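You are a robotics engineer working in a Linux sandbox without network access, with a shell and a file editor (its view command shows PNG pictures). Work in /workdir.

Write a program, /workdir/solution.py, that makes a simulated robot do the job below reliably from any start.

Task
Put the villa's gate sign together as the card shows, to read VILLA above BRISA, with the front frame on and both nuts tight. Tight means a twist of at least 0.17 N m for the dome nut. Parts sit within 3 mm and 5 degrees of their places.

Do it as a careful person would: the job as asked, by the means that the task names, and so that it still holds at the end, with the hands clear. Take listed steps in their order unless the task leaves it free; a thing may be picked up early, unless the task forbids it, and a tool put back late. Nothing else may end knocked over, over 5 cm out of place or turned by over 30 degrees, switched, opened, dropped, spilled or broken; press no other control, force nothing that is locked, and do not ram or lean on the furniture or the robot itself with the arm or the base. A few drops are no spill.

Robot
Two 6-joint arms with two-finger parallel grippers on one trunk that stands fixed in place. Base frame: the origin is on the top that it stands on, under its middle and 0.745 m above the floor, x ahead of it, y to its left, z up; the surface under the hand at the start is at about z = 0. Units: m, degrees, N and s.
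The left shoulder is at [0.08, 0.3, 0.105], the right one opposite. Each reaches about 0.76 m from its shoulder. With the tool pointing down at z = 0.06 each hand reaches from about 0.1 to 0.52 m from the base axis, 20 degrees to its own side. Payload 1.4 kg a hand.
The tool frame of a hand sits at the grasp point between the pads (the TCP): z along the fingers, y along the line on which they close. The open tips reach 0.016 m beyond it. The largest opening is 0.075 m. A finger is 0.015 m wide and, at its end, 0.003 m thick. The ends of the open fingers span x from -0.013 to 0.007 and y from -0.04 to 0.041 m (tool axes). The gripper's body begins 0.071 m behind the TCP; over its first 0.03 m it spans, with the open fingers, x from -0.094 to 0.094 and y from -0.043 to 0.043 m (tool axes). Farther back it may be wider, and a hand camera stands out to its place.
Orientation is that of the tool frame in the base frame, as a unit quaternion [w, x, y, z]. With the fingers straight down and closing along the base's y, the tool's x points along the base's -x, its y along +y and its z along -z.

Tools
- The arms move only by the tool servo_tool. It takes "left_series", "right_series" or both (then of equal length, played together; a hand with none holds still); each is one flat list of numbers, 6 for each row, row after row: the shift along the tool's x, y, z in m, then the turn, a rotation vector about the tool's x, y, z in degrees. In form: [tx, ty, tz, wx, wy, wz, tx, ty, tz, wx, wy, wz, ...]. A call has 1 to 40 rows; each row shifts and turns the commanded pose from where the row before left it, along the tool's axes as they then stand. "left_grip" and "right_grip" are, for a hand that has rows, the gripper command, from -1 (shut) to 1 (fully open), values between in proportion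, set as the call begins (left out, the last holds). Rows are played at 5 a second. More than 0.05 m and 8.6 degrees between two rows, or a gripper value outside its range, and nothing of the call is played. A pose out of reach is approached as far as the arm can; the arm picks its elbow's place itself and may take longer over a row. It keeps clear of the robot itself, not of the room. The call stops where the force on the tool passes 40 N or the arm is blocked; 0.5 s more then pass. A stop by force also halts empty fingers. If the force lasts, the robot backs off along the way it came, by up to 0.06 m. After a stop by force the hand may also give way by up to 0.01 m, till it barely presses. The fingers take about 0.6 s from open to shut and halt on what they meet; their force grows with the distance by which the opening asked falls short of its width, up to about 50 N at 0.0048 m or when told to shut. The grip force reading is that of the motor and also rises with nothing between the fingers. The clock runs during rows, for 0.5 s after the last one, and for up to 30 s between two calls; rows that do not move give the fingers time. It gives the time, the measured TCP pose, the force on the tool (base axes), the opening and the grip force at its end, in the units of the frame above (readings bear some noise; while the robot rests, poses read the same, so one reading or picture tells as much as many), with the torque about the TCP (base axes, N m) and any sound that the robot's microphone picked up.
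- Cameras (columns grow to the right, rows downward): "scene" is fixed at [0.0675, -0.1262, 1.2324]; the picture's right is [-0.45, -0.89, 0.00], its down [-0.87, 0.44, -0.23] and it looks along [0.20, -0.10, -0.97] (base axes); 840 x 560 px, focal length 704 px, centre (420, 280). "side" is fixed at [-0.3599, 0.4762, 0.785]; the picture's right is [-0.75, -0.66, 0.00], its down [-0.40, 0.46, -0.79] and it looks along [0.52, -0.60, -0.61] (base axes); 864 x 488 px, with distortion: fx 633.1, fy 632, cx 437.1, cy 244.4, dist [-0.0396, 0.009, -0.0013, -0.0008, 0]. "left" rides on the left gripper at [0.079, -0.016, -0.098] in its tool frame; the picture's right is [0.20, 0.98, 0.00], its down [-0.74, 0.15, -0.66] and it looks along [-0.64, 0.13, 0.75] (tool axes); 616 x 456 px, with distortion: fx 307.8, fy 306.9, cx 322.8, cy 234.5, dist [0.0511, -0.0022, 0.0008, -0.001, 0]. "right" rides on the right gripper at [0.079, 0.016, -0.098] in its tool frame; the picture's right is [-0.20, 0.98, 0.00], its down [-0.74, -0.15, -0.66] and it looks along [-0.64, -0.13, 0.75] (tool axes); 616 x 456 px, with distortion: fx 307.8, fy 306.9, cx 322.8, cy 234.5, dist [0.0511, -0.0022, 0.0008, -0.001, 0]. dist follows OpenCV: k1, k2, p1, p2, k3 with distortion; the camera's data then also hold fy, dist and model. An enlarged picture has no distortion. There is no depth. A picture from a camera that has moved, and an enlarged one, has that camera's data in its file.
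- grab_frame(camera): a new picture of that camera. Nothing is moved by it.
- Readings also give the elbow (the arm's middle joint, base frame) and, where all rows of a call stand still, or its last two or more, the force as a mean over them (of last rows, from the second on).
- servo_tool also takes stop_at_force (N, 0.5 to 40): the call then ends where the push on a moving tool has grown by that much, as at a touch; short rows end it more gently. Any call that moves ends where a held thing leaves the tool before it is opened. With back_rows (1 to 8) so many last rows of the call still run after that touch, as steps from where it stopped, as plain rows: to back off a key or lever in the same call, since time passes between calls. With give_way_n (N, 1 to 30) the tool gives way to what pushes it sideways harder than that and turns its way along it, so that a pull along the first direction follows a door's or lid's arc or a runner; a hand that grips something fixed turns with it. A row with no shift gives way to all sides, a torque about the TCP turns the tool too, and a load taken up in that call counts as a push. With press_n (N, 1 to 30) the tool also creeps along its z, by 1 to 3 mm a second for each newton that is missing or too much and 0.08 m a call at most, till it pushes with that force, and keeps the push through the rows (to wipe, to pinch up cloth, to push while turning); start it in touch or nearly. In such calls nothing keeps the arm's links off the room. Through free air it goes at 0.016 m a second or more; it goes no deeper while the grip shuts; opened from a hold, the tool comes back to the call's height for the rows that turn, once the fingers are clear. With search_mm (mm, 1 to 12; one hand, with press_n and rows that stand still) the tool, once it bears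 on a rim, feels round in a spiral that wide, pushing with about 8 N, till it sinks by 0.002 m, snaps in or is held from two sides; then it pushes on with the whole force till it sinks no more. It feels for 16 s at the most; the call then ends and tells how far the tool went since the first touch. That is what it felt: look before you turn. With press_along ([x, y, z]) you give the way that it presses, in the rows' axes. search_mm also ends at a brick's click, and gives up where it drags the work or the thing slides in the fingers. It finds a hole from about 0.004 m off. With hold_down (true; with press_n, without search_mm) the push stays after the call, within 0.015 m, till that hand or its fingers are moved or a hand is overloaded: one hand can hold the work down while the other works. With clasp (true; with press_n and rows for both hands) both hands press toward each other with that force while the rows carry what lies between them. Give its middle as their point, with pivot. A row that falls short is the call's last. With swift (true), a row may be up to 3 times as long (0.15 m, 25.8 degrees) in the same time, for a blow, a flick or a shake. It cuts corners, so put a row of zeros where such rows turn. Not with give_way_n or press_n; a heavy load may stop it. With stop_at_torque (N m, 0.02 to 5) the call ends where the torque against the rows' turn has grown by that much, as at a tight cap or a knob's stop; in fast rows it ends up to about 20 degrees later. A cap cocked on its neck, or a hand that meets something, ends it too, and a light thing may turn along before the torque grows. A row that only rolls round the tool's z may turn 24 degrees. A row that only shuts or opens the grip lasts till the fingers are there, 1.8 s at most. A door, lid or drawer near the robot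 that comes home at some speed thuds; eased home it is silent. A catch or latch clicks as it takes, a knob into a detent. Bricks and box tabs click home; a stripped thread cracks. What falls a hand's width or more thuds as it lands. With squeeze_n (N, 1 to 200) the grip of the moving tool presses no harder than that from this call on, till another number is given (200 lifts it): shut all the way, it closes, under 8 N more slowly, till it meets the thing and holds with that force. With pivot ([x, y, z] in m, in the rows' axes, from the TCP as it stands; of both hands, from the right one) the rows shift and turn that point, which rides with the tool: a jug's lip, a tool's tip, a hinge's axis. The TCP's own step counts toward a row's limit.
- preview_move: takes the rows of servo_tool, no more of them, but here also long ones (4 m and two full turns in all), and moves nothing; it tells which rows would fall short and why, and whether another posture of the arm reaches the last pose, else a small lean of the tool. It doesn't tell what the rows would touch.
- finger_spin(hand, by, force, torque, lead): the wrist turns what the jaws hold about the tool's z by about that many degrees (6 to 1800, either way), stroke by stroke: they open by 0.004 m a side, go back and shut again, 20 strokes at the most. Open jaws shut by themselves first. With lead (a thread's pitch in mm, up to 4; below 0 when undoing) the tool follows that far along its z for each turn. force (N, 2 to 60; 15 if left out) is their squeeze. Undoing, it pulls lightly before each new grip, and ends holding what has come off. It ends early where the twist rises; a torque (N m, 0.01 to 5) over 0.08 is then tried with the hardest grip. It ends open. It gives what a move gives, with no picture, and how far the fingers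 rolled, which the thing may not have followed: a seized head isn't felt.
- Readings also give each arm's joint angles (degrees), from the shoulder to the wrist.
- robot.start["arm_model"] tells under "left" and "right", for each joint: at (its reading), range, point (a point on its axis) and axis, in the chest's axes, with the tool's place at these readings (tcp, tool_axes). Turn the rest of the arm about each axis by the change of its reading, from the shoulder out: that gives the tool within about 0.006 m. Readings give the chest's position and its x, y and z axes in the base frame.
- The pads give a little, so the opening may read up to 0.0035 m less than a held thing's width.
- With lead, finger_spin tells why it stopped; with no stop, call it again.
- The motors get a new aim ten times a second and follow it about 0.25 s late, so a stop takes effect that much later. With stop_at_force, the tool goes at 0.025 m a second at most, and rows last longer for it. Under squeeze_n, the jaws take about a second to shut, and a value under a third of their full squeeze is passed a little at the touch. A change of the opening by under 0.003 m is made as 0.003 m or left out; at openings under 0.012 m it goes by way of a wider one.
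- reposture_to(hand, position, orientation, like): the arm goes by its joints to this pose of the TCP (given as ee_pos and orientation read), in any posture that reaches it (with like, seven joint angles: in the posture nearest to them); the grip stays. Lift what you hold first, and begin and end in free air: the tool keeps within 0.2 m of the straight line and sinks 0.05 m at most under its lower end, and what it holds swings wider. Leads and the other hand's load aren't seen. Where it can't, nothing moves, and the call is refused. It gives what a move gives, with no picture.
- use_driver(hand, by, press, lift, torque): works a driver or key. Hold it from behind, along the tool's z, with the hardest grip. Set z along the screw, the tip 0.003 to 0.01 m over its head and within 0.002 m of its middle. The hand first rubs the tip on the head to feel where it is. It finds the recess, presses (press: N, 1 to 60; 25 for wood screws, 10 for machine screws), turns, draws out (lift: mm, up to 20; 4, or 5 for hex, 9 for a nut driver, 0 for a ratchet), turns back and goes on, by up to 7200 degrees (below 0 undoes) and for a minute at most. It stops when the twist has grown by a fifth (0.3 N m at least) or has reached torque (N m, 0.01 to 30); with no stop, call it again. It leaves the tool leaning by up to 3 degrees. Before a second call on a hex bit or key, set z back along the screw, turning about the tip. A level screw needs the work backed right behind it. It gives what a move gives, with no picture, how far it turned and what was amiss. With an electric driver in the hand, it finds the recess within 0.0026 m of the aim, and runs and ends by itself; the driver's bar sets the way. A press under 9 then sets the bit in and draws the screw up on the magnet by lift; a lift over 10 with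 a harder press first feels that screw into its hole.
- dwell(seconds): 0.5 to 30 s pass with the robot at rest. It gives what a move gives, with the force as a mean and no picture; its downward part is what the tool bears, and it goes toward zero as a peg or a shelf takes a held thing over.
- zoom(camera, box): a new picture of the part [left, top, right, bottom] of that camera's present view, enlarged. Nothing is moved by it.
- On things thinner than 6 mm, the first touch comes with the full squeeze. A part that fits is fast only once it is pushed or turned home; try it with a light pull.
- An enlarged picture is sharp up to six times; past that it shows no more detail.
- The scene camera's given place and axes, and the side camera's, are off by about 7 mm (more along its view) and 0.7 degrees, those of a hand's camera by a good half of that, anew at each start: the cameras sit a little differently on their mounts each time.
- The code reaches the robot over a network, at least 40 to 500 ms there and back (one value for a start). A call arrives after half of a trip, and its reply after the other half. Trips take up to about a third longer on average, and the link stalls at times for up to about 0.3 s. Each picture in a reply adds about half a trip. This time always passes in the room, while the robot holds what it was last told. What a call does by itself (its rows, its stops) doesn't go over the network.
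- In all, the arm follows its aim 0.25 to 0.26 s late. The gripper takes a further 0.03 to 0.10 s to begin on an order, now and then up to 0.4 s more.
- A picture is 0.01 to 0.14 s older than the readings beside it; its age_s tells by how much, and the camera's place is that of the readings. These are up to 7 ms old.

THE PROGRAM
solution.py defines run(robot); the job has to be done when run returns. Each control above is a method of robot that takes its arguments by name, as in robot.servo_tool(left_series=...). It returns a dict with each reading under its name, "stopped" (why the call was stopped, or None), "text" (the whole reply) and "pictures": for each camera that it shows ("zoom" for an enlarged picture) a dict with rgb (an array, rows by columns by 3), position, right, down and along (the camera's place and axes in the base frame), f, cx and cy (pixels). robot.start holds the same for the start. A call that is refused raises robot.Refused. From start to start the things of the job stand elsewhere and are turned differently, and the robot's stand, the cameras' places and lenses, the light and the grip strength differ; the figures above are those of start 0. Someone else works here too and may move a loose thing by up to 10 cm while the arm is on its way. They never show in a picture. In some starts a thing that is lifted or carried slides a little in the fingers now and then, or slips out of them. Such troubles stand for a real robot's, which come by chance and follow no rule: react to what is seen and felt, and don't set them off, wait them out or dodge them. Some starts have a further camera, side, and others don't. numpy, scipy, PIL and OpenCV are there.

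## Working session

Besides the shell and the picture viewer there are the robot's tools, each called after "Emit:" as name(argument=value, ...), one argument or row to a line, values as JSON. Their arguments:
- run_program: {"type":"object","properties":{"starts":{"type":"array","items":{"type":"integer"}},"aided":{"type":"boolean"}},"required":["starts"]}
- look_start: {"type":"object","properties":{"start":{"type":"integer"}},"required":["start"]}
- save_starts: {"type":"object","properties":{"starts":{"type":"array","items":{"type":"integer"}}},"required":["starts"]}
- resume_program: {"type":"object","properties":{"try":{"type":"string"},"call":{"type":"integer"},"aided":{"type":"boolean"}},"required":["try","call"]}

Start 0 reads:
clock: 0.0
left_ee_pos: [0.3974, 0.2966, 0.1173]
left_orientation: [-0.006, 0.001, 1.0, -0.002]
left_force: [0.1, -0.3, -0.2]
left_wrist_torque: [0.0, 0.01, 0.02]
left_grip_width: 0.075
left_finger_force: 0.0
left_joint angles: [0.4, 25.2, 0.0, 75.6, 79.9, 89.8, 0.3]
left_elbow: [0.192, 0.299, 0.3439]
right_ee_pos: [0.3937, -0.2966, 0.1231]
right_orientation: [-0.017, 0.0, 1.0, 0.002]
right_force: [-0.5, 0.7, 0.2]
right_wrist_torque: [-0.02, 0.03, -0.02]
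right_grip_width: 0.075
right_finger_force: 0.0
right_joint angles: [0.4, 25.7, 0.0, 73.8, 82.5, 89.8, 0.4]
right_elbow: [0.195, -0.299, 0.3429]
chest position: [0.0001, -0.0001, 0.1051]
chest axes: [[1.0, 0.0, 0.0], [0.0, 1.0, 0.0], [0.0, 0.0, 1.0]]
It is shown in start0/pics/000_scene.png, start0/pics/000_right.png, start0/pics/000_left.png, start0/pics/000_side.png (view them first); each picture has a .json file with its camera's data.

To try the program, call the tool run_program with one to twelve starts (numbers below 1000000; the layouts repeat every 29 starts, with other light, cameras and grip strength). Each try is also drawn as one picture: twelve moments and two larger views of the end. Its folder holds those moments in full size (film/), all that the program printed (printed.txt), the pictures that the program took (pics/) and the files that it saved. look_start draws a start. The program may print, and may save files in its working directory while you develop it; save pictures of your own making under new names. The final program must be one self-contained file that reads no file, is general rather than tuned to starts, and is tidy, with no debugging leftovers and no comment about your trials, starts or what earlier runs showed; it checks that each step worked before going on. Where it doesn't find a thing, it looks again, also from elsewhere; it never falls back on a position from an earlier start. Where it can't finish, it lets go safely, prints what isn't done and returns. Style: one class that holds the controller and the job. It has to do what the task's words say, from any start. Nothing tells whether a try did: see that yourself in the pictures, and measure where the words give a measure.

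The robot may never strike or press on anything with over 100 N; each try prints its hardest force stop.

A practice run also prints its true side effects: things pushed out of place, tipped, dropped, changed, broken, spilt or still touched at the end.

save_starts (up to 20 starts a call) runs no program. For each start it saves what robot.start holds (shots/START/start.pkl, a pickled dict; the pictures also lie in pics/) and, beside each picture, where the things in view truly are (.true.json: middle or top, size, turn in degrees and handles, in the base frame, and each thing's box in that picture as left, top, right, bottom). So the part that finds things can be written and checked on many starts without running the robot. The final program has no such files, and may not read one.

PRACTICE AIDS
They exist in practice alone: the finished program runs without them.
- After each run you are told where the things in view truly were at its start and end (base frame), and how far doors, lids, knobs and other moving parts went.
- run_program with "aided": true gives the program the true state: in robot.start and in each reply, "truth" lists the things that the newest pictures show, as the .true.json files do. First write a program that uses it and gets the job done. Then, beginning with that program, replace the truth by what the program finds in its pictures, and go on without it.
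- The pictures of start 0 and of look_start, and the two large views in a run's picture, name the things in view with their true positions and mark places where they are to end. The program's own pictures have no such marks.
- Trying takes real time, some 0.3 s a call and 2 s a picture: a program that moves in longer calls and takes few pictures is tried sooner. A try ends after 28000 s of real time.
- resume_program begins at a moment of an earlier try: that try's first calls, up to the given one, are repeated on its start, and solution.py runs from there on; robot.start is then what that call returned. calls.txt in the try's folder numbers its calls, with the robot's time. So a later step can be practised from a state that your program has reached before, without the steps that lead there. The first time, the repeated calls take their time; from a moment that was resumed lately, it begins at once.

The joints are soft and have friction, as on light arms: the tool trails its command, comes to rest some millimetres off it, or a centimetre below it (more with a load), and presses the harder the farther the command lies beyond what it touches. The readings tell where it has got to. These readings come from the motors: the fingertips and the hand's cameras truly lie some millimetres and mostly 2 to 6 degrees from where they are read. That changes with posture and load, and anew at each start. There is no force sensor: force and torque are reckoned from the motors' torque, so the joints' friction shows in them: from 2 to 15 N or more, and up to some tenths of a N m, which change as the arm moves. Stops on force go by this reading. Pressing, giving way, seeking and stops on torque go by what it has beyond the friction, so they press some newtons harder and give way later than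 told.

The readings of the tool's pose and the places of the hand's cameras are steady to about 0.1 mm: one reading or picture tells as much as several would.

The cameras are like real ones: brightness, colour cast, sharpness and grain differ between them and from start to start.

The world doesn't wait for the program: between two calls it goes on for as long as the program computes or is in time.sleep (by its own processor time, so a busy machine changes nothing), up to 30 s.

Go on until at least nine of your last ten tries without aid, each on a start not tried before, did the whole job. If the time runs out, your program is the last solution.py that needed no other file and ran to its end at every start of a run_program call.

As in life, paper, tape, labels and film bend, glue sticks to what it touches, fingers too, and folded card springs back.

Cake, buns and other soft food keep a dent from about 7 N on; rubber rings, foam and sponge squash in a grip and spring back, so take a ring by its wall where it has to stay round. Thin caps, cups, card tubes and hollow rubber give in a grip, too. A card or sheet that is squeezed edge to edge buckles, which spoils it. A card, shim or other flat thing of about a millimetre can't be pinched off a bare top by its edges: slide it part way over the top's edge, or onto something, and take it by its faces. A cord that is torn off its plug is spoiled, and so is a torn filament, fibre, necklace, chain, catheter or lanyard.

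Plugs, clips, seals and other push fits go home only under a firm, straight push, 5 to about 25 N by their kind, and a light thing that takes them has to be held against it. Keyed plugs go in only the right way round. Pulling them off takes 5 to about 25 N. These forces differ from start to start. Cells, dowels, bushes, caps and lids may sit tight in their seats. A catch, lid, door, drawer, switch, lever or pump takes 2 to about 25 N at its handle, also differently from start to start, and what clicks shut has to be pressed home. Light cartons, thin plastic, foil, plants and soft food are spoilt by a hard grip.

```bash
cd /workdir; ls -laR . | head -50; cat start0/pics/*.json | head -150; nproc; free -g; python3 -c "import cv2, scipy, numpy; print(cv2.__version__, scipy.__version__, numpy.__version__)"
```

```text
.:
total 16
drwxr-xr-x  4 agent agent 4096 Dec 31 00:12 .
drwxr-xr-x 22 root  root  4096 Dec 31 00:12 ..
drwxr-xr-x  2 agent agent 4096 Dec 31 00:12 pics
drwxr-xr-x  3 agent agent 4096 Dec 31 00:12 start0

./pics:
total 8
drwxr-xr-x 2 agent agent 4096 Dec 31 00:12 .
drwxr-xr-x 4 agent agent 4096 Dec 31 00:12 ..

./start0:
total 12
drwxr-xr-x 3 agent agent 4096 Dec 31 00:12 .
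drwxr-xr-x 4 agent agent 4096 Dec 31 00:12 ..
drwxr-xr-x 2 agent agent 4096 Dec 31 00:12 pics

./start0/pics:
total 2092
drwxr-xr-x 2 agent agent   4096 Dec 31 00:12 .
drwxr-xr-x 3 agent agent   4096 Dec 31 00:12 ..
-rw-r--r-- 1 agent agent    275 Jan  1  1970 000_left.json
-rw-r--r-- 1 agent agent 329381 Jan  1  1970 000_left.png
-rw-r--r-- 1 agent agent    277 Jan  1  1970 000_right.json
-rw-r--r-- 1 agent agent 385649 Jan  1  1970 000_right.png
-rw-r--r-- 1 agent agent    199 Jan  1  1970 000_scene.json
-rw-r--r-- 1 agent agent 723219 Jan  1  1970 000_scene.png
-rw-r--r-- 1 agent agent    278 Jan  1  1970 000_side.json
-rw-r--r-- 1 agent agent 668773 Jan  1  1970 000_side.png
{"position": [0.3207, 0.2801, 0.216], "right": [-0.1998, 0.9798, 0.0005], "down": [0.7472, 0.1521, 0.6469], "along": [0.6338, 0.1296, -0.7625], "f": 307.8, "cx": 322.8, "cy": 234.5, "fy": 306.9, "dist": [0.0511, -0.0022, 0.0008, -0.001, 0], "model": "radial", "age_s": 0.043}{"position": [0.318, -0.2818, 0.223], "right": [0.2043, 0.9789, -0.0021], "down": [0.7608, -0.1574, 0.6296], "along": [0.6161, -0.1302, -0.7769], "f": 307.8, "cx": 322.8, "cy": 234.5, "fy": 306.9, "dist": [0.0511, -0.0022, 0.0008, -0.001, 0], "model": "radial", "age_s": 0.019}{"position": [0.0675, -0.1262, 1.2324], "right": [-0.4484, -0.8938, 0.0], "down": [-0.8704, 0.4366, -0.2276], "along": [0.2035, -0.1021, -0.9737], "f": 703.5, "cx": 420.0, "cy": 280.0, "age_s": 0.07}{"position": [-0.3599, 0.4762, 0.785], "right": [-0.7507, -0.6607, 0.0], "down": [-0.4021, 0.4568, -0.7935], "along": [0.5243, -0.5957, -0.6085], "f": 633.1, "cx": 437.1, "cy": 244.4, "fy": 632.0, "dist": [-0.0396, 0.009, -0.0013, -0.0008, 0], "model": "radial", "age_s": 0.062}2
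               total        used        free      shared  buff/cache   available
Mem:               3           0           3           0           0           3
Swap:              0           0           0
4.12.0 1.16.1 2.3.5
```

View /workdir/start0/pics/000_scene.png

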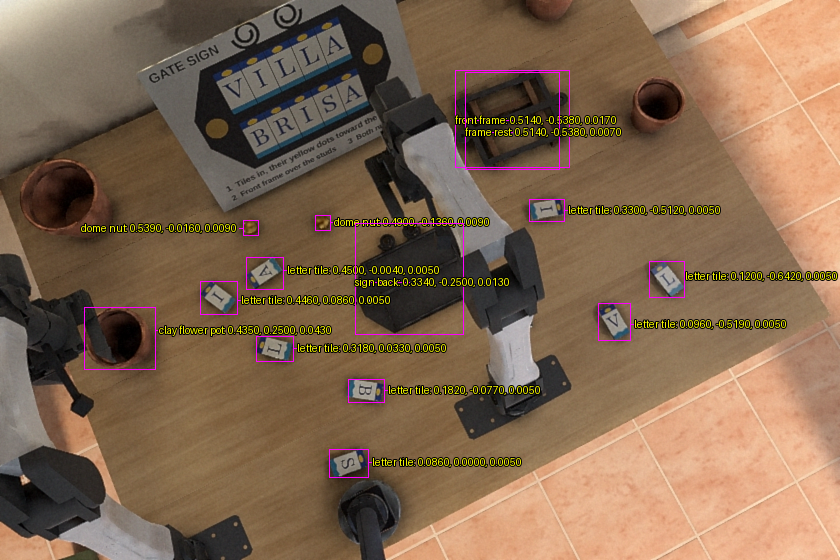

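View /workdir/start0/pics/000_right.png

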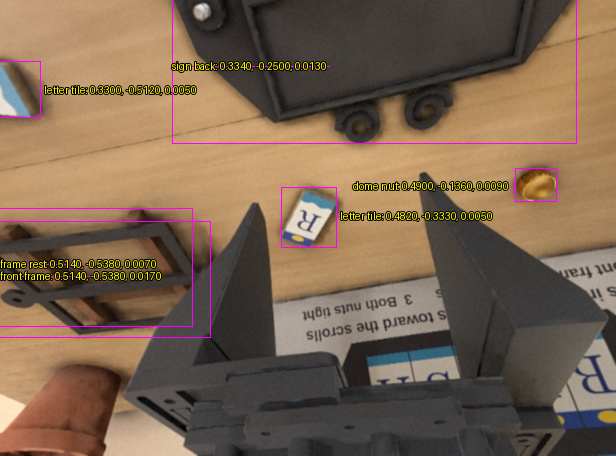

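View /workdir/start0/pics/000_left.png

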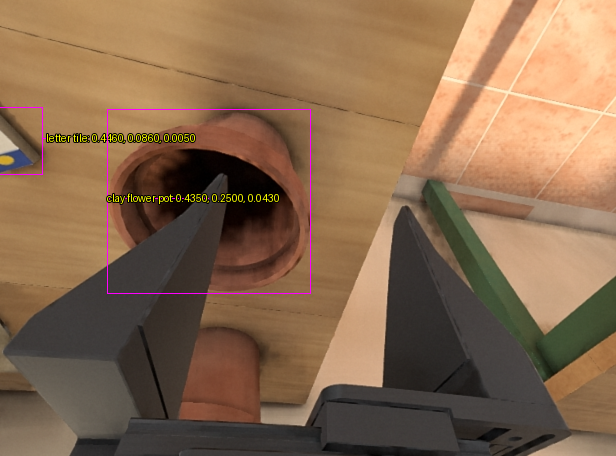

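View /workdir/start0/pics/000_side.png

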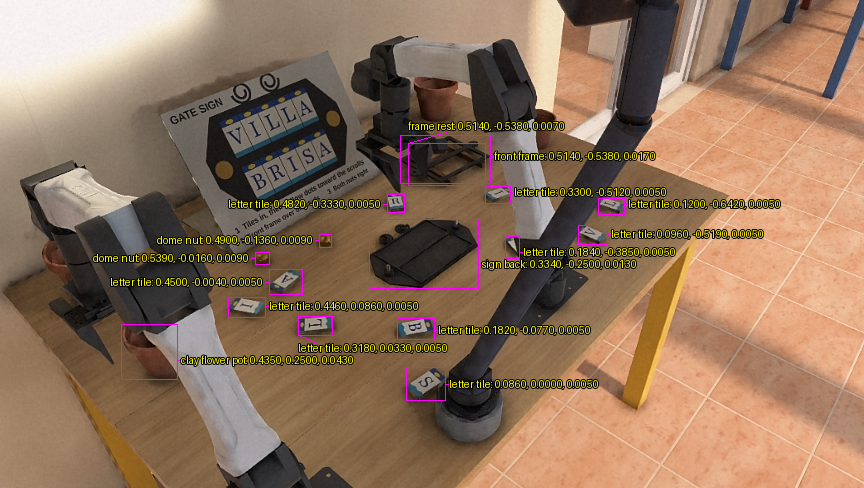

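Emit:
save_starts(
  starts=[0,1,2,3,4,5,6,7,8,9,10,11,12,13,14,15,16,17,18,19],
)

```text
shots/0: start.pkl, pics/000_scene.true.json, pics/000_right.true.json, pics/000_left.true.json, pics/000_side.true.json
shots/1: start.pkl, pics/000_scene.true.json, pics/000_right.true.json, pics/000_left.true.json, pics/000_side.true.json
shots/2: start.pkl, pics/000_scene.true.json, pics/000_right.true.json, pics/000_left.true.json, pics/000_side.true.json
shots/3: start.pkl, pics/000_scene.true.json, pics/000_right.true.json, pics/000_left.true.json, pics/000_side.true.json
shots/4: start.pkl, pics/000_scene.true.json, pics/000_right.true.json, pics/000_left.true.json, pics/000_side.true.json
shots/5: start.pkl, pics/000_scene.true.json, pics/000_right.true.json, pics/000_left.true.json, pics/000_side.true.json
shots/6: start.pkl, pics/000_scene.true.json, pics/000_right.true.json, pics/000_left.true.json, pics/000_side.true.json
shots/7: start.pkl, pics/000_scene.true.json, pics/000_right.true.json, pics/000_left.true.json, pics/000_side.true.json
shots/8: start.pkl, pics/000_scene.true.json, pics/000_right.true.json, pics/000_left.true.json, pics/000_side.true.json
shots/9: start.pkl, pics/000_scene.true.json, pics/000_right.true.json, pics/000_left.true.json, pics/000_side.true.json
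shots/10: start.pkl, pics/000_scene.true.json, pics/000_right.true.json, pics/000_left.true.json, pics/000_side.true.json
shots/11: start.pkl, pics/000_scene.true.json, pics/000_right.true.json, pics/000_left.true.json, pics/000_side.true.json
shots/12: start.pkl, pics/000_scene.true.json, pics/000_right.true.json, pics/000_left.true.json, pics/000_side.true.json
shots/13: start.pkl, pics/000_scene.true.json, pics/000_right.true.json, pics/000_left.true.json, pics/000_side.true.json
shots/14: start.pkl, pics/000_scene.true.json, pics/000_right.true.json, pics/000_left.true.json, pics/000_side.true.json
shots/15: start.pkl, pics/000_scene.true.json, pics/000_right.true.json, pics/000_left.true.json, pics/000_side.true.json
shots/16: start.pkl, pics/000_scene.true.json, pics/000_right.true.json, pics/000_left.true.json, pics/000_side.true.json
shots/17: start.pkl, pics/000_scene.true.json, pics/000_right.true.json, pics/000_left.true.json, pics/000_side.true.json
shots/18: start.pkl, pics/000_scene.true.json, pics/000_right.true.json, pics/000_left.true.json, pics/000_side.true.json
shots/19: start.pkl, pics/000_scene.true.json, pics/000_right.true.json, pics/000_left.true.json, pics/000_side.true.json
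```

Emit:
save_starts(
  starts=[20,21,22,23,24,25,26,27,28],
)

```text
shots/20: start.pkl, pics/000_scene.true.json, pics/000_right.true.json, pics/000_left.true.json, pics/000_side.true.json
shots/21: start.pkl, pics/000_scene.true.json, pics/000_right.true.json, pics/000_left.true.json, pics/000_side.true.json
shots/22: start.pkl, pics/000_scene.true.json, pics/000_right.true.json, pics/000_left.true.json, pics/000_side.true.json
shots/23: start.pkl, pics/000_scene.true.json, pics/000_right.true.json, pics/000_left.true.json, pics/000_side.true.json
shots/24: start.pkl, pics/000_scene.true.json, pics/000_right.true.json, pics/000_left.true.json, pics/000_side.true.json
shots/25: start.pkl, pics/000_scene.true.json, pics/000_right.true.json, pics/000_left.true.json, pics/000_side.true.json
shots/26: start.pkl, pics/000_scene.true.json, pics/000_right.true.json, pics/000_left.true.json, pics/000_side.true.json
shots/27: start.pkl, pics/000_scene.true.json, pics/000_right.true.json, pics/000_left.true.json, pics/000_side.true.json
shots/28: start.pkl, pics/000_scene.true.json, pics/000_right.true.json, pics/000_left.true.json, pics/000_side.true.json
```

```bash
cd /workdir; ls -la shots/0 shots/0/pics; cat shots/0/pics/000_scene.true.json; echo; python3 -c "
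import pickle
d=pickle.load(open('shots/0/start.pkl','rb'))
for k,v in d.items():
    if k=='pictures':
        for c,p in v.items():
            print(c,{kk:(vv if kk!='rgb' else vv.shape) for kk,vv in p.items()})
    else: print(k,repr(v))
"
```

```text
shots/0:
total 4280
drwxr-xr-x  3 agent agent    4096 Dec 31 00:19 .
drwxr-xr-x 31 agent agent    4096 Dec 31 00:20 ..
drwxr-xr-x  2 agent agent    4096 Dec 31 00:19 pics
-rw-r--r--  1 agent agent 4366857 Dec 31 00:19 start.pkl

shots/0/pics:
total 2160
drwxr-xr-x 2 agent agent   4096 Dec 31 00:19 .
drwxr-xr-x 3 agent agent   4096 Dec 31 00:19 ..
-rw-r--r-- 1 agent agent    275 Jan  1  1970 000_left.json
-rw-r--r-- 1 agent agent 348323 Jan  1  1970 000_left.png
-rw-r--r-- 1 agent agent   2343 Jan  1  1970 000_left.true.json
-rw-r--r-- 1 agent agent    277 Jan  1  1970 000_right.json
-rw-r--r-- 1 agent agent 398143 Jan  1  1970 000_right.png
-rw-r--r-- 1 agent agent   2455 Jan  1  1970 000_right.true.json
-rw-r--r-- 1 agent agent    199 Jan  1  1970 000_scene.json
-rw-r--r-- 1 agent agent 741278 Jan  1  1970 000_scene.png
-rw-r--r-- 1 agent agent   2690 Jan  1  1970 000_scene.true.json
-rw-r--r-- 1 agent agent    278 Jan  1  1970 000_side.json
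-rw-r--r-- 1 agent agent 673121 Jan  1  1970 000_side.png
-rw-r--r-- 1 agent agent   2751 Jan  1  1970 000_side.true.json
{"time_s": 0.0, "things": [{"name": "letter tile", "centre": [0.096, -0.519, 0.005], "size": [0.03, 0.058, 0.009], "yaw": -89.0, "tilt": 0, "foot_top_z": [0.0, 0.009], "box": [598, 303, 630, 340]}, {"name": "letter tile", "centre": [0.446, 0.086, 0.005], "size": [0.03, 0.058, 0.009], "yaw": -62.0, "tilt": 0, "foot_top_z": [0.0, 0.009], "box": [200, 281, 237, 314]}, {"name": "letter tile", "centre": [0.12, -0.642, 0.005], "size": [0.03, 0.058, 0.009], "yaw": -82.0, "tilt": 0, "foot_top_z": [0.0, 0.009], "box": [649, 261, 684, 297]}, {"name": "letter tile", "centre": [0.318, 0.033, 0.005], "size": [0.03, 0.058, 0.009], "yaw": -40.0, "tilt": 0, "foot_top_z": [0.0, 0.009], "box": [256, 336, 293, 361]}, {"name": "letter tile", "centre": [0.184, -0.385, 0.005], "size": [0.03, 0.058, 0.009], "yaw": -114.0, "tilt": 0, "foot_top_z": [0.0, 0.009]}, {"name": "letter tile", "centre": [0.182, -0.077, 0.005], "size": [0.03, 0.058, 0.009], "yaw": 146.0, "tilt": 0, "foot_top_z": [0.0, 0.009], "box": [348, 379, 384, 402]}, {"name": "letter tile", "centre": [0.482, -0.333, 0.005], "size": [0.03, 0.058, 0.009], "yaw": -128.0, "tilt": 0, "foot_top_z": [0.0, 0.009]}, {"name": "letter tile", "centre": [0.33, -0.512, 0.005], "size": [0.03, 0.058, 0.009], "yaw": 163.0, "tilt": 0, "foot_top_z": [0.0, 0.009], "box": [529, 199, 564, 221]}, {"name": "letter tile", "centre": [0.086, 0.0, 0.005], "size": [0.03, 0.058, 0.009], "yaw": 173.0, "tilt": 0, "foot_top_z": [0.0, 0.009], "box": [329, 449, 368, 477]}, {"name": "letter tile", "centre": [0.45, -0.004, 0.005], "size": [0.03, 0.058, 0.009], "yaw": 9.0, "tilt": 0, "foot_top_z": [0.0, 0.009], "box": [246, 257, 283, 289]}, {"name":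 "front frame", "centre": [0.514, -0.538, 0.017], "size": [0.226, 0.142, 0.005], "yaw": -94.0, "tilt": 0, "foot_top_z": [0.014, 0.019], "box": [455, 70, 569, 167]}, {"name": "dome nut", "centre": [0.49, -0.136, 0.009], "size": [0.025, 0.025, 0.018], "yaw": 3.0, "tilt": 0, "foot_top_z": [0.0, 0.019], "box": [315, 215, 330, 230]}, {"name": "dome nut", "centre": [0.539, -0.016, 0.009], "size": [0.025, 0.025, 0.018], "yaw": -134.0, "tilt": 0, "foot_top_z": [0.0, 0.019], "box": [243, 220, 258, 235]}, {"name": "clay flower pot", "centre": [0.435, 0.25, 0.043], "size": [0.1, 0.095, 0.085], "yaw": -90.0, "tilt": 0, "foot_top_z": [0.0, 0.085], "box": [84, 307, 155, 369]}, {"name": "sign back", "centre": [0.334, -0.25, 0.013], "size": [0.236, 0.171, 0.026], "yaw": -90.0, "tilt": 0, "foot_top_z": [0.0, 0.026], "box": [355, 223, 463, 334]}, {"name": "frame rest", "centre": [0.514, -0.538, 0.007], "size": [0.122, 0.156, 0.014], "yaw": -94.0, "tilt": 0, "foot_top_z": [0.0, 0.014], "box": [465, 72, 559, 169]}]}
stopped None
text 'clock: 0.0\nleft_ee_pos: [0.3974, 0.2966, 0.1173]\nleft_orientation: [-0.006, 0.001, 1.0, -0.002]\nleft_force: [0.1, -0.3, -0.2]\nleft_wrist_torque: [0.0, 0.01, 0.02]\nleft_grip_width: 0.075\nleft_finger_force: 0.0\nleft_joint angles: [0.4, 25.2, 0.0, 75.6, 79.9, 89.8, 0.3]\nleft_elbow: [0.192, 0.299, 0.3439]\nright_ee_pos: [0.3937, -0.2966, 0.1231]\nright_orientation: [-0.017, 0.0, 1.0, 0.002]\nright_force: [-0.5, 0.7, 0.2]\nright_wrist_torque: [-0.02, 0.03, -0.02]\nright_grip_width: 0.075\nright_finger_force: 0.0\nright_joint angles: [0.4, 25.7, 0.0, 73.8, 82.5, 89.8, 0.4]\nright_elbow: [0.195, -0.299, 0.3429]\nchest position: [0.0001, -0.0001, 0.1051]\nchest axes: [[1.0, 0.0, 0.0], [0.0, 1.0, 0.0], [0.0, 0.0, 1.0]]'
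clock 0.0
left_ee_pos [0.3974, 0.2966, 0.1173]
left_orientation [-0.006, 0.001, 1.0, -0.002]
left_force [0.1, -0.3, -0.2]
left_wrist_torque [0.0, 0.01, 0.02]
left_grip_width 0.075
left_finger_force 0.0
left_joint angles [0.4, 25.2, 0.0, 75.6, 79.9, 89.8, 0.3]
left_elbow [0.192, 0.299, 0.3439]
right_ee_pos [0.3937, -0.2966, 0.1231]
right_orientation [-0.017, 0.0, 1.0, 0.002]
right_force [-0.5, 0.7, 0.2]
right_wrist_torque [-0.02, 0.03, -0.02]
right_grip_width 0.075
right_finger_force 0.0
right_joint angles [0.4, 25.7, 0.0, 73.8, 82.5, 89.8, 0.4]
right_elbow [0.195, -0.299, 0.3429]
chest position [0.0001, -0.0001, 0.1051]
chest axes [[1.0, 0.0, 0.0], [0.0, 1.0, 0.0], [0.0, 0.0, 1.0]]
scene {'position': array([ 0.0675, -0.1262,  1.2324]), 'right': array([-0.4484, -0.8938,  0.    ]), 'down': array([-0.8704,  0.4366, -0.2276]), 'along': array([ 0.2035, -0.1021, -0.9737]), 'f': 703.5, 'cx': 420.0, 'cy': 280.0, 'age_s': 0.07, 'rgb': (560, 840, 3)}
right {'position': array([ 0.318 , -0.2818,  0.223 ]), 'right': array([ 0.2043,  0.9789, -0.0021]), 'down': array([ 0.7608, -0.1574,  0.6296]), 'along': array([ 0.6161, -0.1302, -0.7769]), 'f': 307.8, 'cx': 322.8, 'cy': 234.5, 'fy': 306.9, 'dist': array([ 0.0511, -0.0022,  0.0008, -0.001 ,  0.    ]), 'model': 'radial', 'age_s': 0.019, 'rgb': (456, 616, 3)}
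left {'position': array([0.3207, 0.2801, 0.216 ]), 'right': array([-1.998e-01,  9.798e-01,  5.000e-04]), 'down': array([0.7472, 0.1521, 0.6469]), 'along': array([ 0.6338,  0.1296, -0.7625]), 'f': 307.8, 'cx': 322.8, 'cy': 234.5, 'fy': 306.9, 'dist': array([ 0.0511, -0.0022,  0.0008, -0.001 ,  0.    ]), 'model': 'radial', 'age_s': 0.043, 'rgb': (456, 616, 3)}
side {'position': array([-0.3599,  0.4762,  0.785 ]), 'right': array([-0.7507, -0.6607,  0.    ]), 'down': array([-0.4021,  0.4568, -0.7935]), 'along': array([ 0.5243, -0.5957, -0.6085]), 'f': 633.1, 'cx': 437.1, 'cy': 244.4, 'fy': 632.0, 'dist': array([-0.0396,  0.009 , -0.0013, -0.0008,  0.    ]), 'model': 'radial', 'age_s': 0.062, 'rgb': (488, 864, 3)}
arm_model {'left': {'at': [0.43, 25.19, 0.0, 75.59, 79.94, 89.78, 0.34], 'range': [[-148.0, 173.0], [-88.0, 118.0], [0.0, 0.0], [2.0, 175.0], [-88.0, 88.0], [2.0, 178.0], [-118.0, 118.0]], 'point': [[0.06, 0.3, -0.0409], [0.08, 0.2998, 0.0], [0.08, 0.2998, 0.0], [0.1923, 0.299, 0.2389], [0.4442, 0.2971, 0.2521], [0.4828, 0.2969, 0.1776], [0.4429, 0.297, 0.1428]], 'axis': [[0.0, 0.0, -1.0], [0.0074, 1.0, 0.0], [0.0, 0.0, 0.0], [0.0074, 1.0, 0.0], [0.0074, 1.0, 0.0], [0.9999, -0.0074, -0.0124], [0.0124, 0.0037, 0.9999]], 'slides': [False, False, False, False, False, False, False], 'tcp': [0.3973, 0.2966, 0.0123], 'tool_axes': [[-0.9999, 0.0015, 0.0124], [0.0014, 1.0, -0.0037], [-0.0124, -0.0037, -0.9999]]}, 'right': {'at': [0.39, 25.71, 0.0, 73.77, 82.49, 89.77, 0.36], 'range': [[-148.0, 173.0], [-88.0, 118.0], [0.0, 0.0], [2.0, 175.0], [-88.0, 88.0], [2.0, 178.0], [-118.0, 118.0]], 'point': [[0.06, -0.3, -0.0409], [0.08, -0.2998, 0.0], [0.08, -0.2998, 0.0], [0.1945, -0.2991, 0.2379], [0.4461, -0.2973, 0.2567], [0.483, -0.2971, 0.1814], [0.4423, -0.2973, 0.1475]], 'axis':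 [[0.0, 0.0, 1.0], [-0.0068, 1.0, 0.0], [0.0, 0.0, 0.0], [-0.0068, 1.0, 0.0], [-0.0068, 1.0, 0.0], [-0.9994, -0.0068, 0.0346], [-0.0346, 0.0037, -0.9994]], 'slides': [False, False, False, False, False, False, False], 'tcp': [0.3938, -0.2968, 0.0181], 'tool_axes': [[-0.9994, -0.0006, 0.0346], [-0.0004, 1.0, 0.0037], [-0.0346, 0.0037, -0.9994]]}}
```

```bash
cd /workdir; mkdir -p view; python3 -c "
import cv2, numpy as np
for g in range(0,29,6):
    ims=[]
    for s in range(g,min(g+6,29)):
        im=cv2.imread(f'shots/{s}/pics/000_scene.png'); cv2.putText(im,str(s),(10,30),0,1,(0,0,255),2); ims.append(im)
    while len(ims)<6: ims.append(np.zeros_like(ims[0]))
    h=max(i.shape[0] for i in ims); w=max(i.shape[1] for i in ims)
    ims=[cv2.copyMakeBorder(i,0,h-i.shape[0],0,w-i.shape[1],0) for i in ims]
    cv2.imwrite(f'view/m{g}.png',np.vstack([np.hstack(ims[i:i+2]) for i in (0,2,4)]))
import pickle,json
for s in range(29):
    d=pickle.load(open(f'shots/{s}/start.pkl','rb'))
    t=json.load(open(f'shots/{s}/pics/000_scene.true.json'))
    print(s,[(c,d[c]['rgb'].shape[:2],d[c]['f']) for c in ('scene','left','right','side') if c in d], d['scene']['position'], d['chest position'], d['right_ee_pos'])
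"
```

```text
Traceback (most recent call last):
  File "<string>", line 15, in <module>
    print(s,[(c,d[c]['rgb'].shape[:2],d[c]['f']) for c in ('scene','left','right','side') if c in d], d['scene']['position'], d['chest position'], d['right_ee_pos'])
                                                                                                      ~^^^^^^^^^
KeyError: 'scene'
```

View /workdir/view/m0.png

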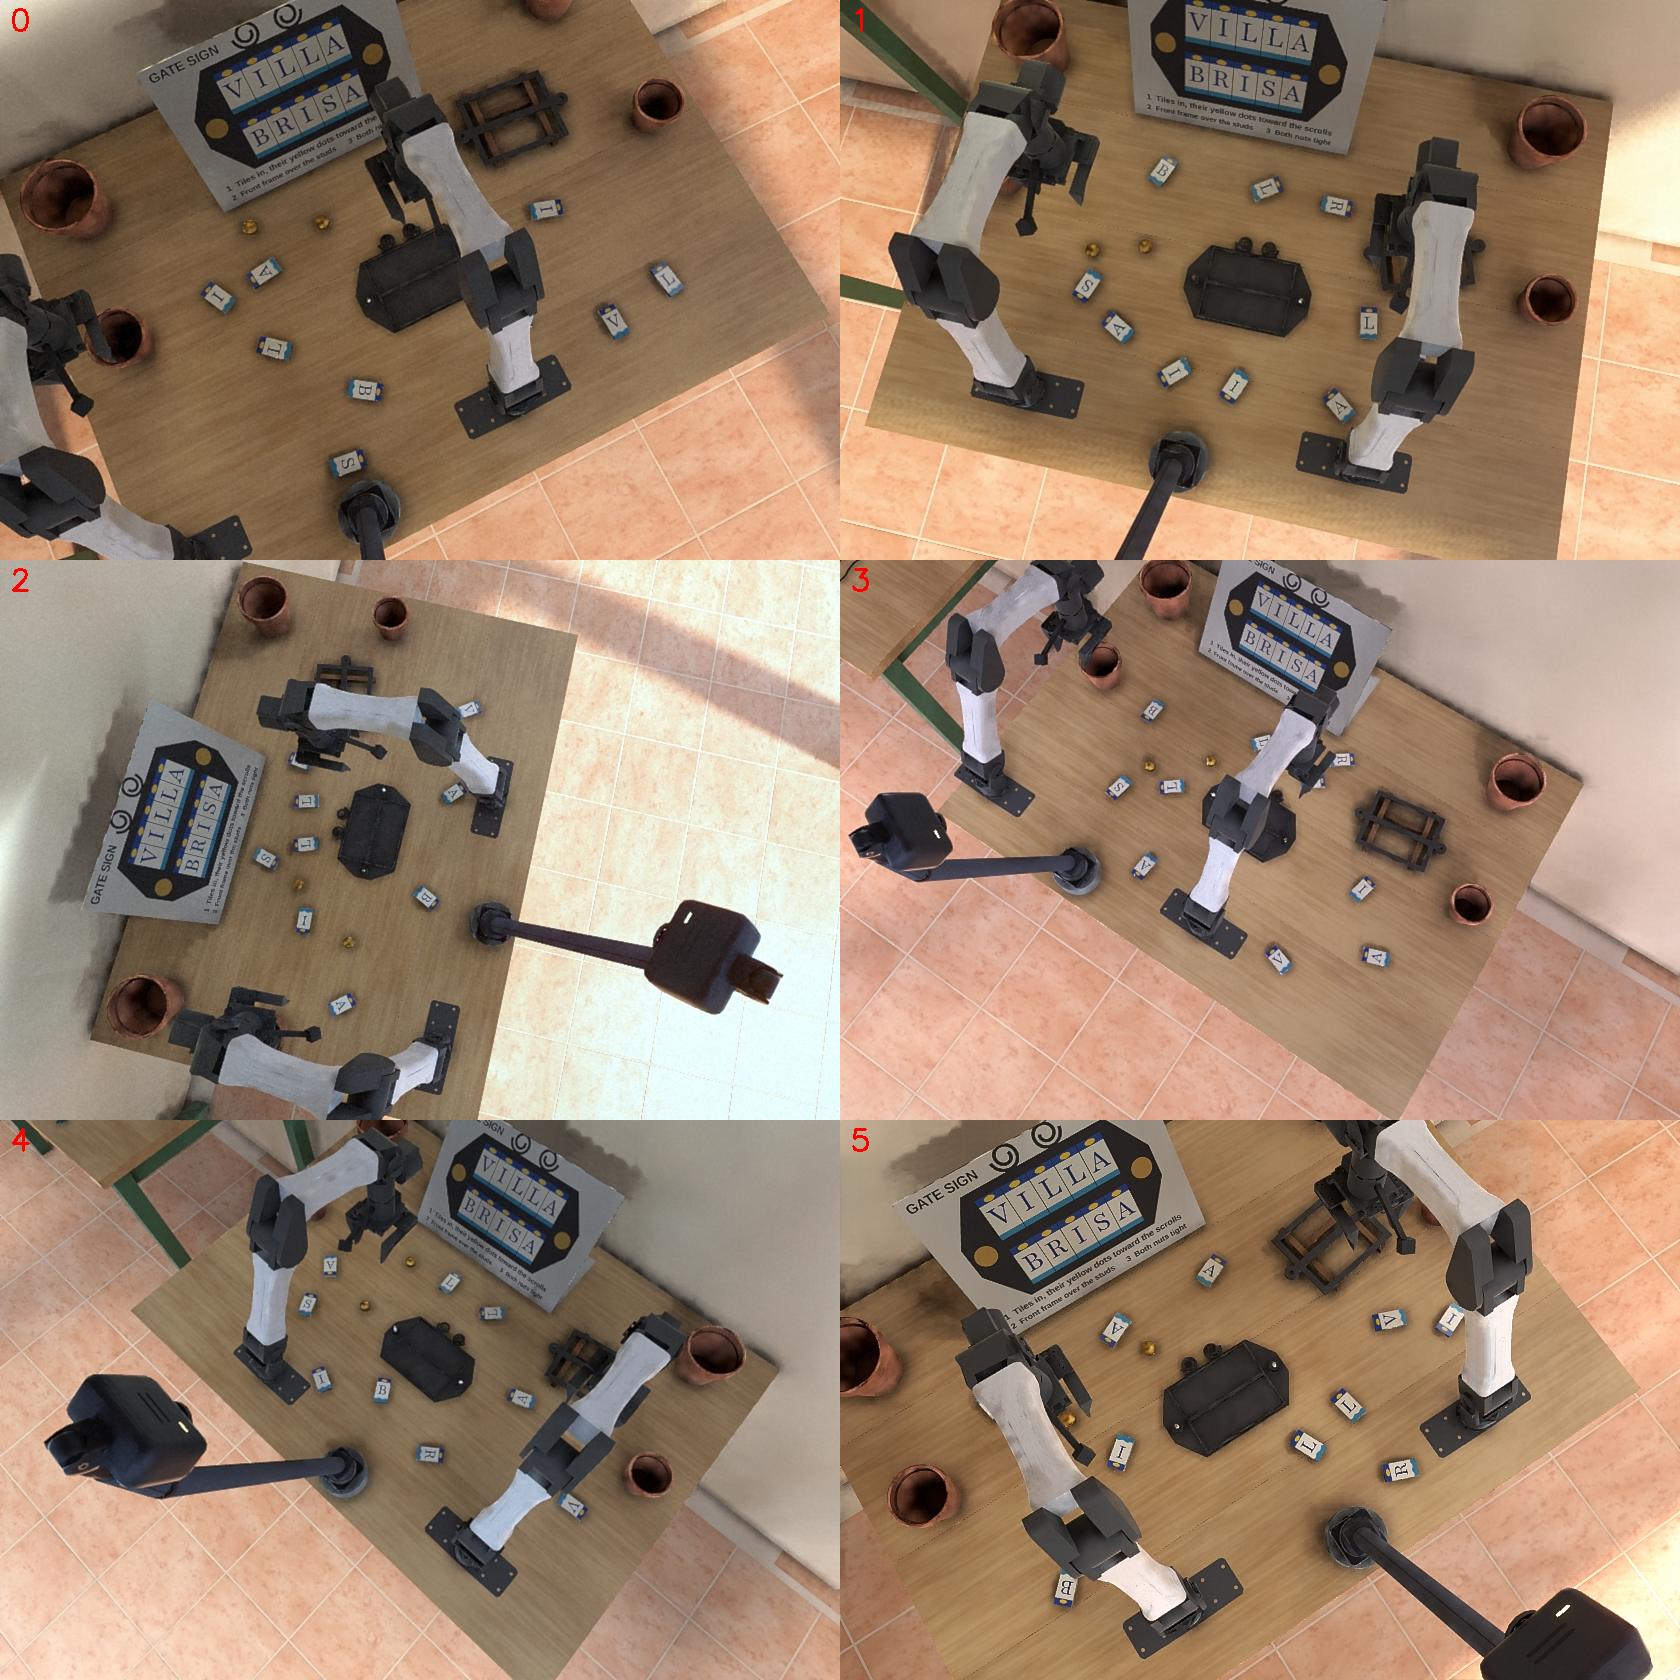

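```bash
cd /workdir; python3 -c "
import pickle,json,numpy as np
for s in range(29):
    d=pickle.load(open(f'shots/{s}/start.pkl','rb'))
    p=d['pictures']
    t=json.load(open(f'shots/{s}/pics/000_scene.true.json'))
    print(s,[(c,p[c]['rgb'].shape[:2],p[c]['f']) for c in ('scene','left','right','side') if c in p], p['scene']['position'], d['chest position'], d['right_ee_pos'], 'dist' in p['scene'])
for s in range(29):
    t=json.load(open(f'shots/{s}/pics/000_scene.true.json'))['things']
    print(s, ' | '.join(f\"{x['name']} {x['centre'][0]:.3f},{x['centre'][1]:.3f} {x['yaw']:.0f}\" for x in t if x['name']!='letter tile'), sum(x['name']=='letter tile' for x in t))
"
```

```text
0 [('scene', (560, 840), 703.5), ('left', (456, 616), 307.8), ('right', (456, 616), 307.8), ('side', (488, 864), 633.1)] [ 0.0675 -0.1262  1.2324] [0.0001, -0.0001, 0.1051] [0.3937, -0.2966, 0.1231] False
1 [('scene', (560, 840), 607.3), ('left', (456, 616), 307.8), ('right', (456, 616), 307.8), ('side', (488, 864), 413.2)] [ 0.1486 -0.1193  1.1154] [-0.0, 0.0001, 0.1049] [0.3966, -0.297, 0.1223] False
2 [('scene', (560, 840), 487.3), ('left', (456, 616), 307.8), ('right', (456, 616), 307.8), ('side', (488, 864), 633.1)] [0.1663 0.0126 1.1571] [-0.0001, -0.0001, 0.1051] [0.3978, -0.2967, 0.1219] False
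3 [('scene', (560, 840), 678.8), ('left', (456, 616), 307.8), ('right', (456, 616), 307.8), ('side', (488, 864), 633.1)] [-0.0988 -0.5365  1.5054] [-0.0, 0.0003, 0.1052] [0.3983, -0.2969, 0.1212] False
4 [('scene', (560, 840), 510.8), ('left', (456, 616), 307.8), ('right', (456, 616), 307.8), ('side', (488, 864), 633.1)] [-0.0402 -0.2619  1.077 ] [0.0, 0.0, 0.1049] [0.3979, -0.2961, 0.1211] False
5 [('scene', (560, 840), 694.4), ('left', (456, 616), 307.8), ('right', (456, 616), 307.8), ('side', (488, 864), 633.1)] [0.0732 0.1467 1.1806] [0.0001, -0.0001, 0.105] [0.3972, -0.2966, 0.1221] False
6 [('scene', (560, 840), 769.3), ('left', (456, 616), 307.8), ('right', (456, 616), 307.8), ('side', (488, 864), 633.1)] [-0.0683 -0.2396  1.5882] [0.0001, 0.0, 0.105] [0.3967, -0.2969, 0.122] False
7 [('scene', (560, 840), 541.4), ('left', (456, 616), 307.8), ('right', (456, 616), 307.8), ('side', (488, 864), 423.0)] [ 4.7800e-02 -1.0000e-03  1.0923e+00] [0.0, 0.0, 0.105] [0.3962, -0.2966, 0.1224] False
8 [('scene', (560, 840), 573.7), ('left', (456, 616), 307.8), ('right', (456, 616), 307.8), ('side', (488, 864), 583.8)] [0.1585 0.032  1.1488] [0.0001, 0.0001, 0.1049] [0.3967, -0.2966, 0.1222] False
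9 [('scene', (560, 840), 769.3), ('left', (456, 616), 307.8), ('right', (456, 616), 307.8), ('side', (488, 864), 383.5)] [-0.0848 -0.3109  1.4741] [0.0001, -0.0, 0.1049] [0.3964, -0.2962, 0.1219] False
10 [('scene', (560, 840), 769.3), ('left', (456, 616), 307.8), ('right', (456, 616), 307.8), ('side', (488, 864), 633.1)] [-0.0604 -0.196   1.4564] [-0.0001, -0.0001, 0.1051] [0.3951, -0.2968, 0.1232] False
11 [('scene', (560, 840), 533.1), ('left', (456, 616), 307.8), ('right', (456, 616), 307.8), ('side', (488, 864), 633.1)] [ 0.1152 -0.0885  1.1128] [0.0001, 0.0001, 0.105] [0.3967, -0.2965, 0.1216] False
12 [('scene', (560, 840), 623.6), ('left', (456, 616), 307.8), ('right', (456, 616), 307.8), ('side', (488, 864), 525.8)] [ 0.0283 -0.2434  1.1574] [-0.0001, -0.0001, 0.1051] [0.3975, -0.2965, 0.1218] False
13 [('scene', (560, 840), 608.9), ('left', (456, 616), 307.8), ('right', (456, 616), 307.8), ('side', (488, 864), 633.1)] [0.1294 0.0328 1.1243] [-0.0, -0.0002, 0.105] [0.3976, -0.2968, 0.1218] False
14 [('scene', (560, 840), 769.3), ('left', (456, 616), 307.8), ('right', (456, 616), 307.8), ('side', (488, 864), 633.1)] [ 0.0302 -0.1262  1.0794] [-0.0001, 0.0002, 0.105] [0.3964, -0.2966, 0.1219] False
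15 [('scene', (560, 840), 666.6), ('left', (456, 616), 307.8), ('right', (456, 616), 307.8), ('side', (488, 864), 633.1)] [-0.0066 -0.3768  1.1448] [0.0, 0.0, 0.1049] [0.3973, -0.2965, 0.1226] False
16 [('scene', (560, 840), 683.0), ('left', (456, 616), 307.8), ('right', (456, 616), 307.8), ('side', (488, 864), 633.1)] [0.0975 0.159  1.2036] [0.0001, 0.0001, 0.1048] [0.3962, -0.2963, 0.1217] False
17 [('scene', (560, 840), 720.7), ('left', (456, 616), 307.8), ('right', (456, 616), 307.8), ('side', (488, 864), 633.1)] [0.4461 0.3553 1.4502] [0.0001, 0.0, 0.1049] [0.3976, -0.2967, 0.1216] False
18 [('scene', (560, 840), 617.8), ('left', (456, 616), 307.8), ('right', (456, 616), 307.8), ('side', (488, 864), 633.1)] [ 0.6106 -0.349   1.4014] [0.0001, 0.0001, 0.1051] [0.3974, -0.2969, 0.1218] False
19 [('scene', (560, 840), 714.0), ('left', (456, 616), 307.8), ('right', (456, 616), 307.8), ('side', (488, 864), 633.1)] [0.2803 0.3394 1.4954] [-0.0, -0.0001, 0.1052] [0.3967, -0.2964, 0.1223] False
20 [('scene', (560, 840), 662.6), ('left', (456, 616), 307.8), ('right', (456, 616), 307.8), ('side', (488, 864), 633.1)] [-0.0474  0.575   1.4149] [-0.0, -0.0, 0.105] [0.397, -0.2966, 0.1217] False
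21 [('scene', (560, 840), 652.5), ('left', (456, 616), 307.8), ('right', (456, 616), 307.8), ('side', (488, 864), 633.1)] [-0.0948  0.5391  1.4252] [-0.0, -0.0001, 0.105] [0.3967, -0.2961, 0.1222] False
22 [('scene', (560, 840), 534.8), ('left', (456, 616), 307.8), ('right', (456, 616), 307.8), ('side', (488, 864), 633.1)] [0.0546 0.0223 1.0995] [-0.0, -0.0001, 0.105] [0.3966, -0.2965, 0.1219] False
23 [('scene', (560, 840), 479.6), ('left', (456, 616), 307.8), ('right', (456, 616), 307.8), ('side', (488, 864), 633.1)] [0.1036 0.0155 1.1329] [0.0001, 0.0, 0.1051] [0.3979, -0.2966, 0.1231] False
24 [('scene', (560, 840), 769.3), ('left', (456, 616), 307.8), ('right', (456, 616), 307.8), ('side', (488, 864), 630.7)] [-0.0818  0.3311  1.3879] [0.0002, -0.0, 0.105] [0.3977, -0.2966, 0.1213] False
25 [('scene', (560, 840), 639.1), ('left', (456, 616), 307.8), ('right', (456, 616), 307.8), ('side', (488, 864), 534.0)] [-0.0126 -0.3121  1.4383] [0.0001, -0.0002, 0.1049] [0.3969, -0.2964, 0.1222] False
26 [('scene', (560, 840), 769.3), ('left', (456, 616), 307.8), ('right', (456, 616), 307.8), ('side', (488, 864), 445.1)] [-0.0904  0.0875  1.4922] [0.0002, 0.0001, 0.105] [0.3967, -0.2969, 0.1217] False
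27 [('scene', (560, 840), 518.3), ('left', (456, 616), 307.8), ('right', (456, 616), 307.8), ('side', (488, 864), 633.1)] [0.1509 0.1758 1.1642] [-0.0, -0.0001, 0.1051] [0.3981, -0.2963, 0.1211] False
28 [('scene', (560, 840), 485.8), ('left', (456, 616), 307.8), ('right', (456, 616), 307.8), ('side', (488, 864), 633.1)] [-5.1000e-03  3.0000e-04  1.1457e+00] [0.0001, 0.0, 0.1049] [0.3958, -0.2965, 0.1225] False
0 front frame 0.514,-0.538 -94 | dome nut 0.490,-0.136 3 | dome nut 0.539,-0.016 -134 | clay flower pot 0.435,0.250 -90 | sign back 0.334,-0.250 -90 | frame rest 0.514,-0.538 -94 10
1 front frame 0.462,-0.354 -74 | dome nut 0.361,0.155 15 | dome nut 0.333,0.250 -128 | frame rest 0.462,-0.354 -74 | clay flower pot 0.435,0.450 -90 | sign back 0.334,-0.050 -90 10
2 front frame 0.478,-0.457 -80 | dome nut 0.464,0.017 -118 | dome nut 0.313,0.120 149 | clay flower pot 0.435,0.350 -90 | sign back 0.334,-0.150 -90 | frame rest 0.478,-0.457 -80 10
3 front frame 0.485,-0.560 -82 | dome nut 0.392,-0.094 104 | dome nut 0.300,0.019 -61 | clay flower pot 0.435,0.250 -90 | sign back 0.334,-0.250 -90 | frame rest 0.485,-0.560 -82 10
4 front frame 0.540,-0.253 -83 | dome nut 0.321,0.251 -107 | dome nut 0.484,0.253 -52 | frame rest 0.540,-0.253 -83 | clay flower pot 0.405,-0.470 -90 | clay flower pot 0.435,0.550 -90 10
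5 front frame 0.462,-0.269 -80 | dome nut 0.469,0.118 0 | dome nut 0.436,0.300 -45 | frame rest 0.462,-0.269 -80 | clay flower pot 0.405,-0.470 -90 | clay flower pot 0.435,0.550 -90 10
6 front frame 0.539,-0.552 -90 | dome nut 0.393,0.028 -85 | dome nut 0.458,-0.080 -84 | clay flower pot 0.435,0.250 -90 | sign back 0.334,-0.250 -90 | sign card 0.682,-0.192 -91 10
7 front frame 0.519,-0.265 -88 | dome nut 0.454,0.044 21 | dome nut 0.400,0.189 -95 | frame rest 0.519,-0.265 -88 | clay flower pot 0.435,0.450 -90 | sign back 0.334,-0.050 -90 10
8 front frame 0.508,-0.237 -77 | dome nut 0.482,0.274 -96 | dome nut 0.354,0.375 -88 | frame rest 0.508,-0.237 -77 | clay flower pot 0.405,-0.470 -90 | clay flower pot 0.435,0.550 -90 10
9 front frame 0.498,-0.450 -93 | dome nut 0.524,0.048 60 | dome nut 0.434,0.005 -26 | clay flower pot 0.435,0.350 -90 | sign back 0.334,-0.150 -90 | frame rest 0.498,-0.450 -93 10
10 front frame 0.449,-0.415 -96 | dome nut 0.449,0.027 157 | dome nut 0.371,0.187 -103 | clay flower pot 0.435,0.350 -90 | frame rest 0.449,-0.415 -96 | sign back 0.334,-0.150 -90 10
11 front frame 0.423,-0.239 -71 | dome nut 0.553,0.153 165 | dome nut 0.443,0.269 -70 | frame rest 0.423,-0.239 -71 | clay flower pot 0.405,-0.470 -90 | clay flower pot 0.435,0.550 -90 10
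12 front frame 0.507,-0.473 -90 | dome nut 0.444,0.039 -38 | dome nut 0.420,0.149 64 | clay flower pot 0.435,0.350 -90 | sign back 0.334,-0.150 -90 | frame rest 0.507,-0.473 -90 10
13 front frame 0.527,-0.318 -81 | dome nut 0.562,-0.036 30 | dome nut 0.325,0.301 -129 | clay flower pot 0.435,0.450 -90 | frame rest 0.527,-0.318 -81 | sign back 0.334,-0.050 -90 10
14 front frame 0.384,-0.299 -83 | dome nut 0.396,0.024 -61 | dome nut 0.342,0.196 116 | frame rest 0.384,-0.299 -83 | clay flower pot 0.335,0.500 -90 | clay flower pot 0.305,-0.520 -90 10
15 front frame 0.518,-0.352 -101 | dome nut 0.383,0.103 -158 | dome nut 0.435,0.265 -134 | clay flower pot 0.435,0.450 -90 | frame rest 0.518,-0.352 -101 | sign back 0.334,-0.050 -90 10
16 front frame 0.527,-0.156 -88 | dome nut 0.414,0.422 -125 | dome nut 0.399,0.301 87 | clay flower pot 0.405,-0.370 -90 | sign back 0.334,0.150 -90 | frame rest 0.527,-0.156 -88 10
17 front frame 0.500,-0.148 -95 | dome nut 0.450,0.353 -164 | dome nut 0.543,0.336 -93 | clay flower pot 0.405,-0.370 -90 | sign back 0.334,0.150 -90 | frame rest 0.500,-0.148 -95 10
18 front frame 0.566,-0.220 -88 | dome nut 0.374,0.279 -57 | dome nut 0.430,0.273 98 | clay flower pot 0.405,-0.470 -90 | frame rest 0.566,-0.220 -88 | clay flower pot 0.435,0.550 -90 10
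19 front frame 0.457,-0.144 -109 | dome nut 0.513,0.259 78 | dome nut 0.381,0.335 -63 | clay flower pot 0.405,-0.370 -90 | sign back 0.334,0.150 -90 | frame rest 0.457,-0.144 -109 10
20 front frame 0.482,-0.057 -79 | dome nut 0.495,0.264 -40 | dome nut 0.450,0.411 -106 | clay flower pot 0.405,-0.270 -90 | sign back 0.334,0.250 -90 | frame rest 0.482,-0.057 -79 10
21 front frame 0.540,-0.148 -81 | dome nut 0.470,0.254 89 | dome nut 0.326,0.331 -124 | clay flower pot 0.405,-0.370 -90 | sign back 0.334,0.150 -90 | sign card 0.609,0.310 -93 10
22 front frame 0.404,-0.307 -82 | dome nut 0.319,0.224 52 | dome nut 0.401,0.259 50 | frame rest 0.404,-0.307 -82 | clay flower pot 0.385,0.500 -90 | clay flower pot 0.355,-0.520 -90 10
23 front frame 0.525,-0.123 -80 | dome nut 0.416,0.337 161 | dome nut 0.511,0.310 -132 | clay flower pot 0.405,-0.370 -90 | sign back 0.334,0.150 -90 | frame rest 0.525,-0.123 -80 10
24 front frame 0.523,-0.080 -86 | dome nut 0.441,0.371 -96 | dome nut 0.409,0.420 -121 | clay flower pot 0.405,-0.370 -90 | sign back 0.334,0.150 -90 | frame rest 0.523,-0.080 -86 10
25 front frame 0.534,-0.340 -93 | dome nut 0.514,0.154 -92 | dome nut 0.408,0.147 22 | clay flower pot 0.435,0.450 -90 | frame rest 0.534,-0.340 -93 | sign back 0.334,-0.050 -90 10
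26 front frame 0.511,-0.405 -91 | dome nut 0.524,-0.089 174 | dome nut 0.339,0.017 143 | clay flower pot 0.435,0.350 -90 | frame rest 0.511,-0.405 -91 | sign back 0.334,-0.150 -90 10
27 front frame 0.543,-0.234 -95 | dome nut 0.485,0.114 -71 | dome nut 0.345,0.274 -123 | clay flower pot 0.405,-0.470 -90 | frame rest 0.543,-0.234 -95 | clay flower pot 0.435,0.550 -90 10
28 front frame 0.468,-0.227 -105 | dome nut 0.398,0.330 108 | dome nut 0.470,0.254 -77 | clay flower pot 0.405,-0.420 -90 | frame rest 0.468,-0.227 -105 | sign back 0.334,0.100 -90 10
```

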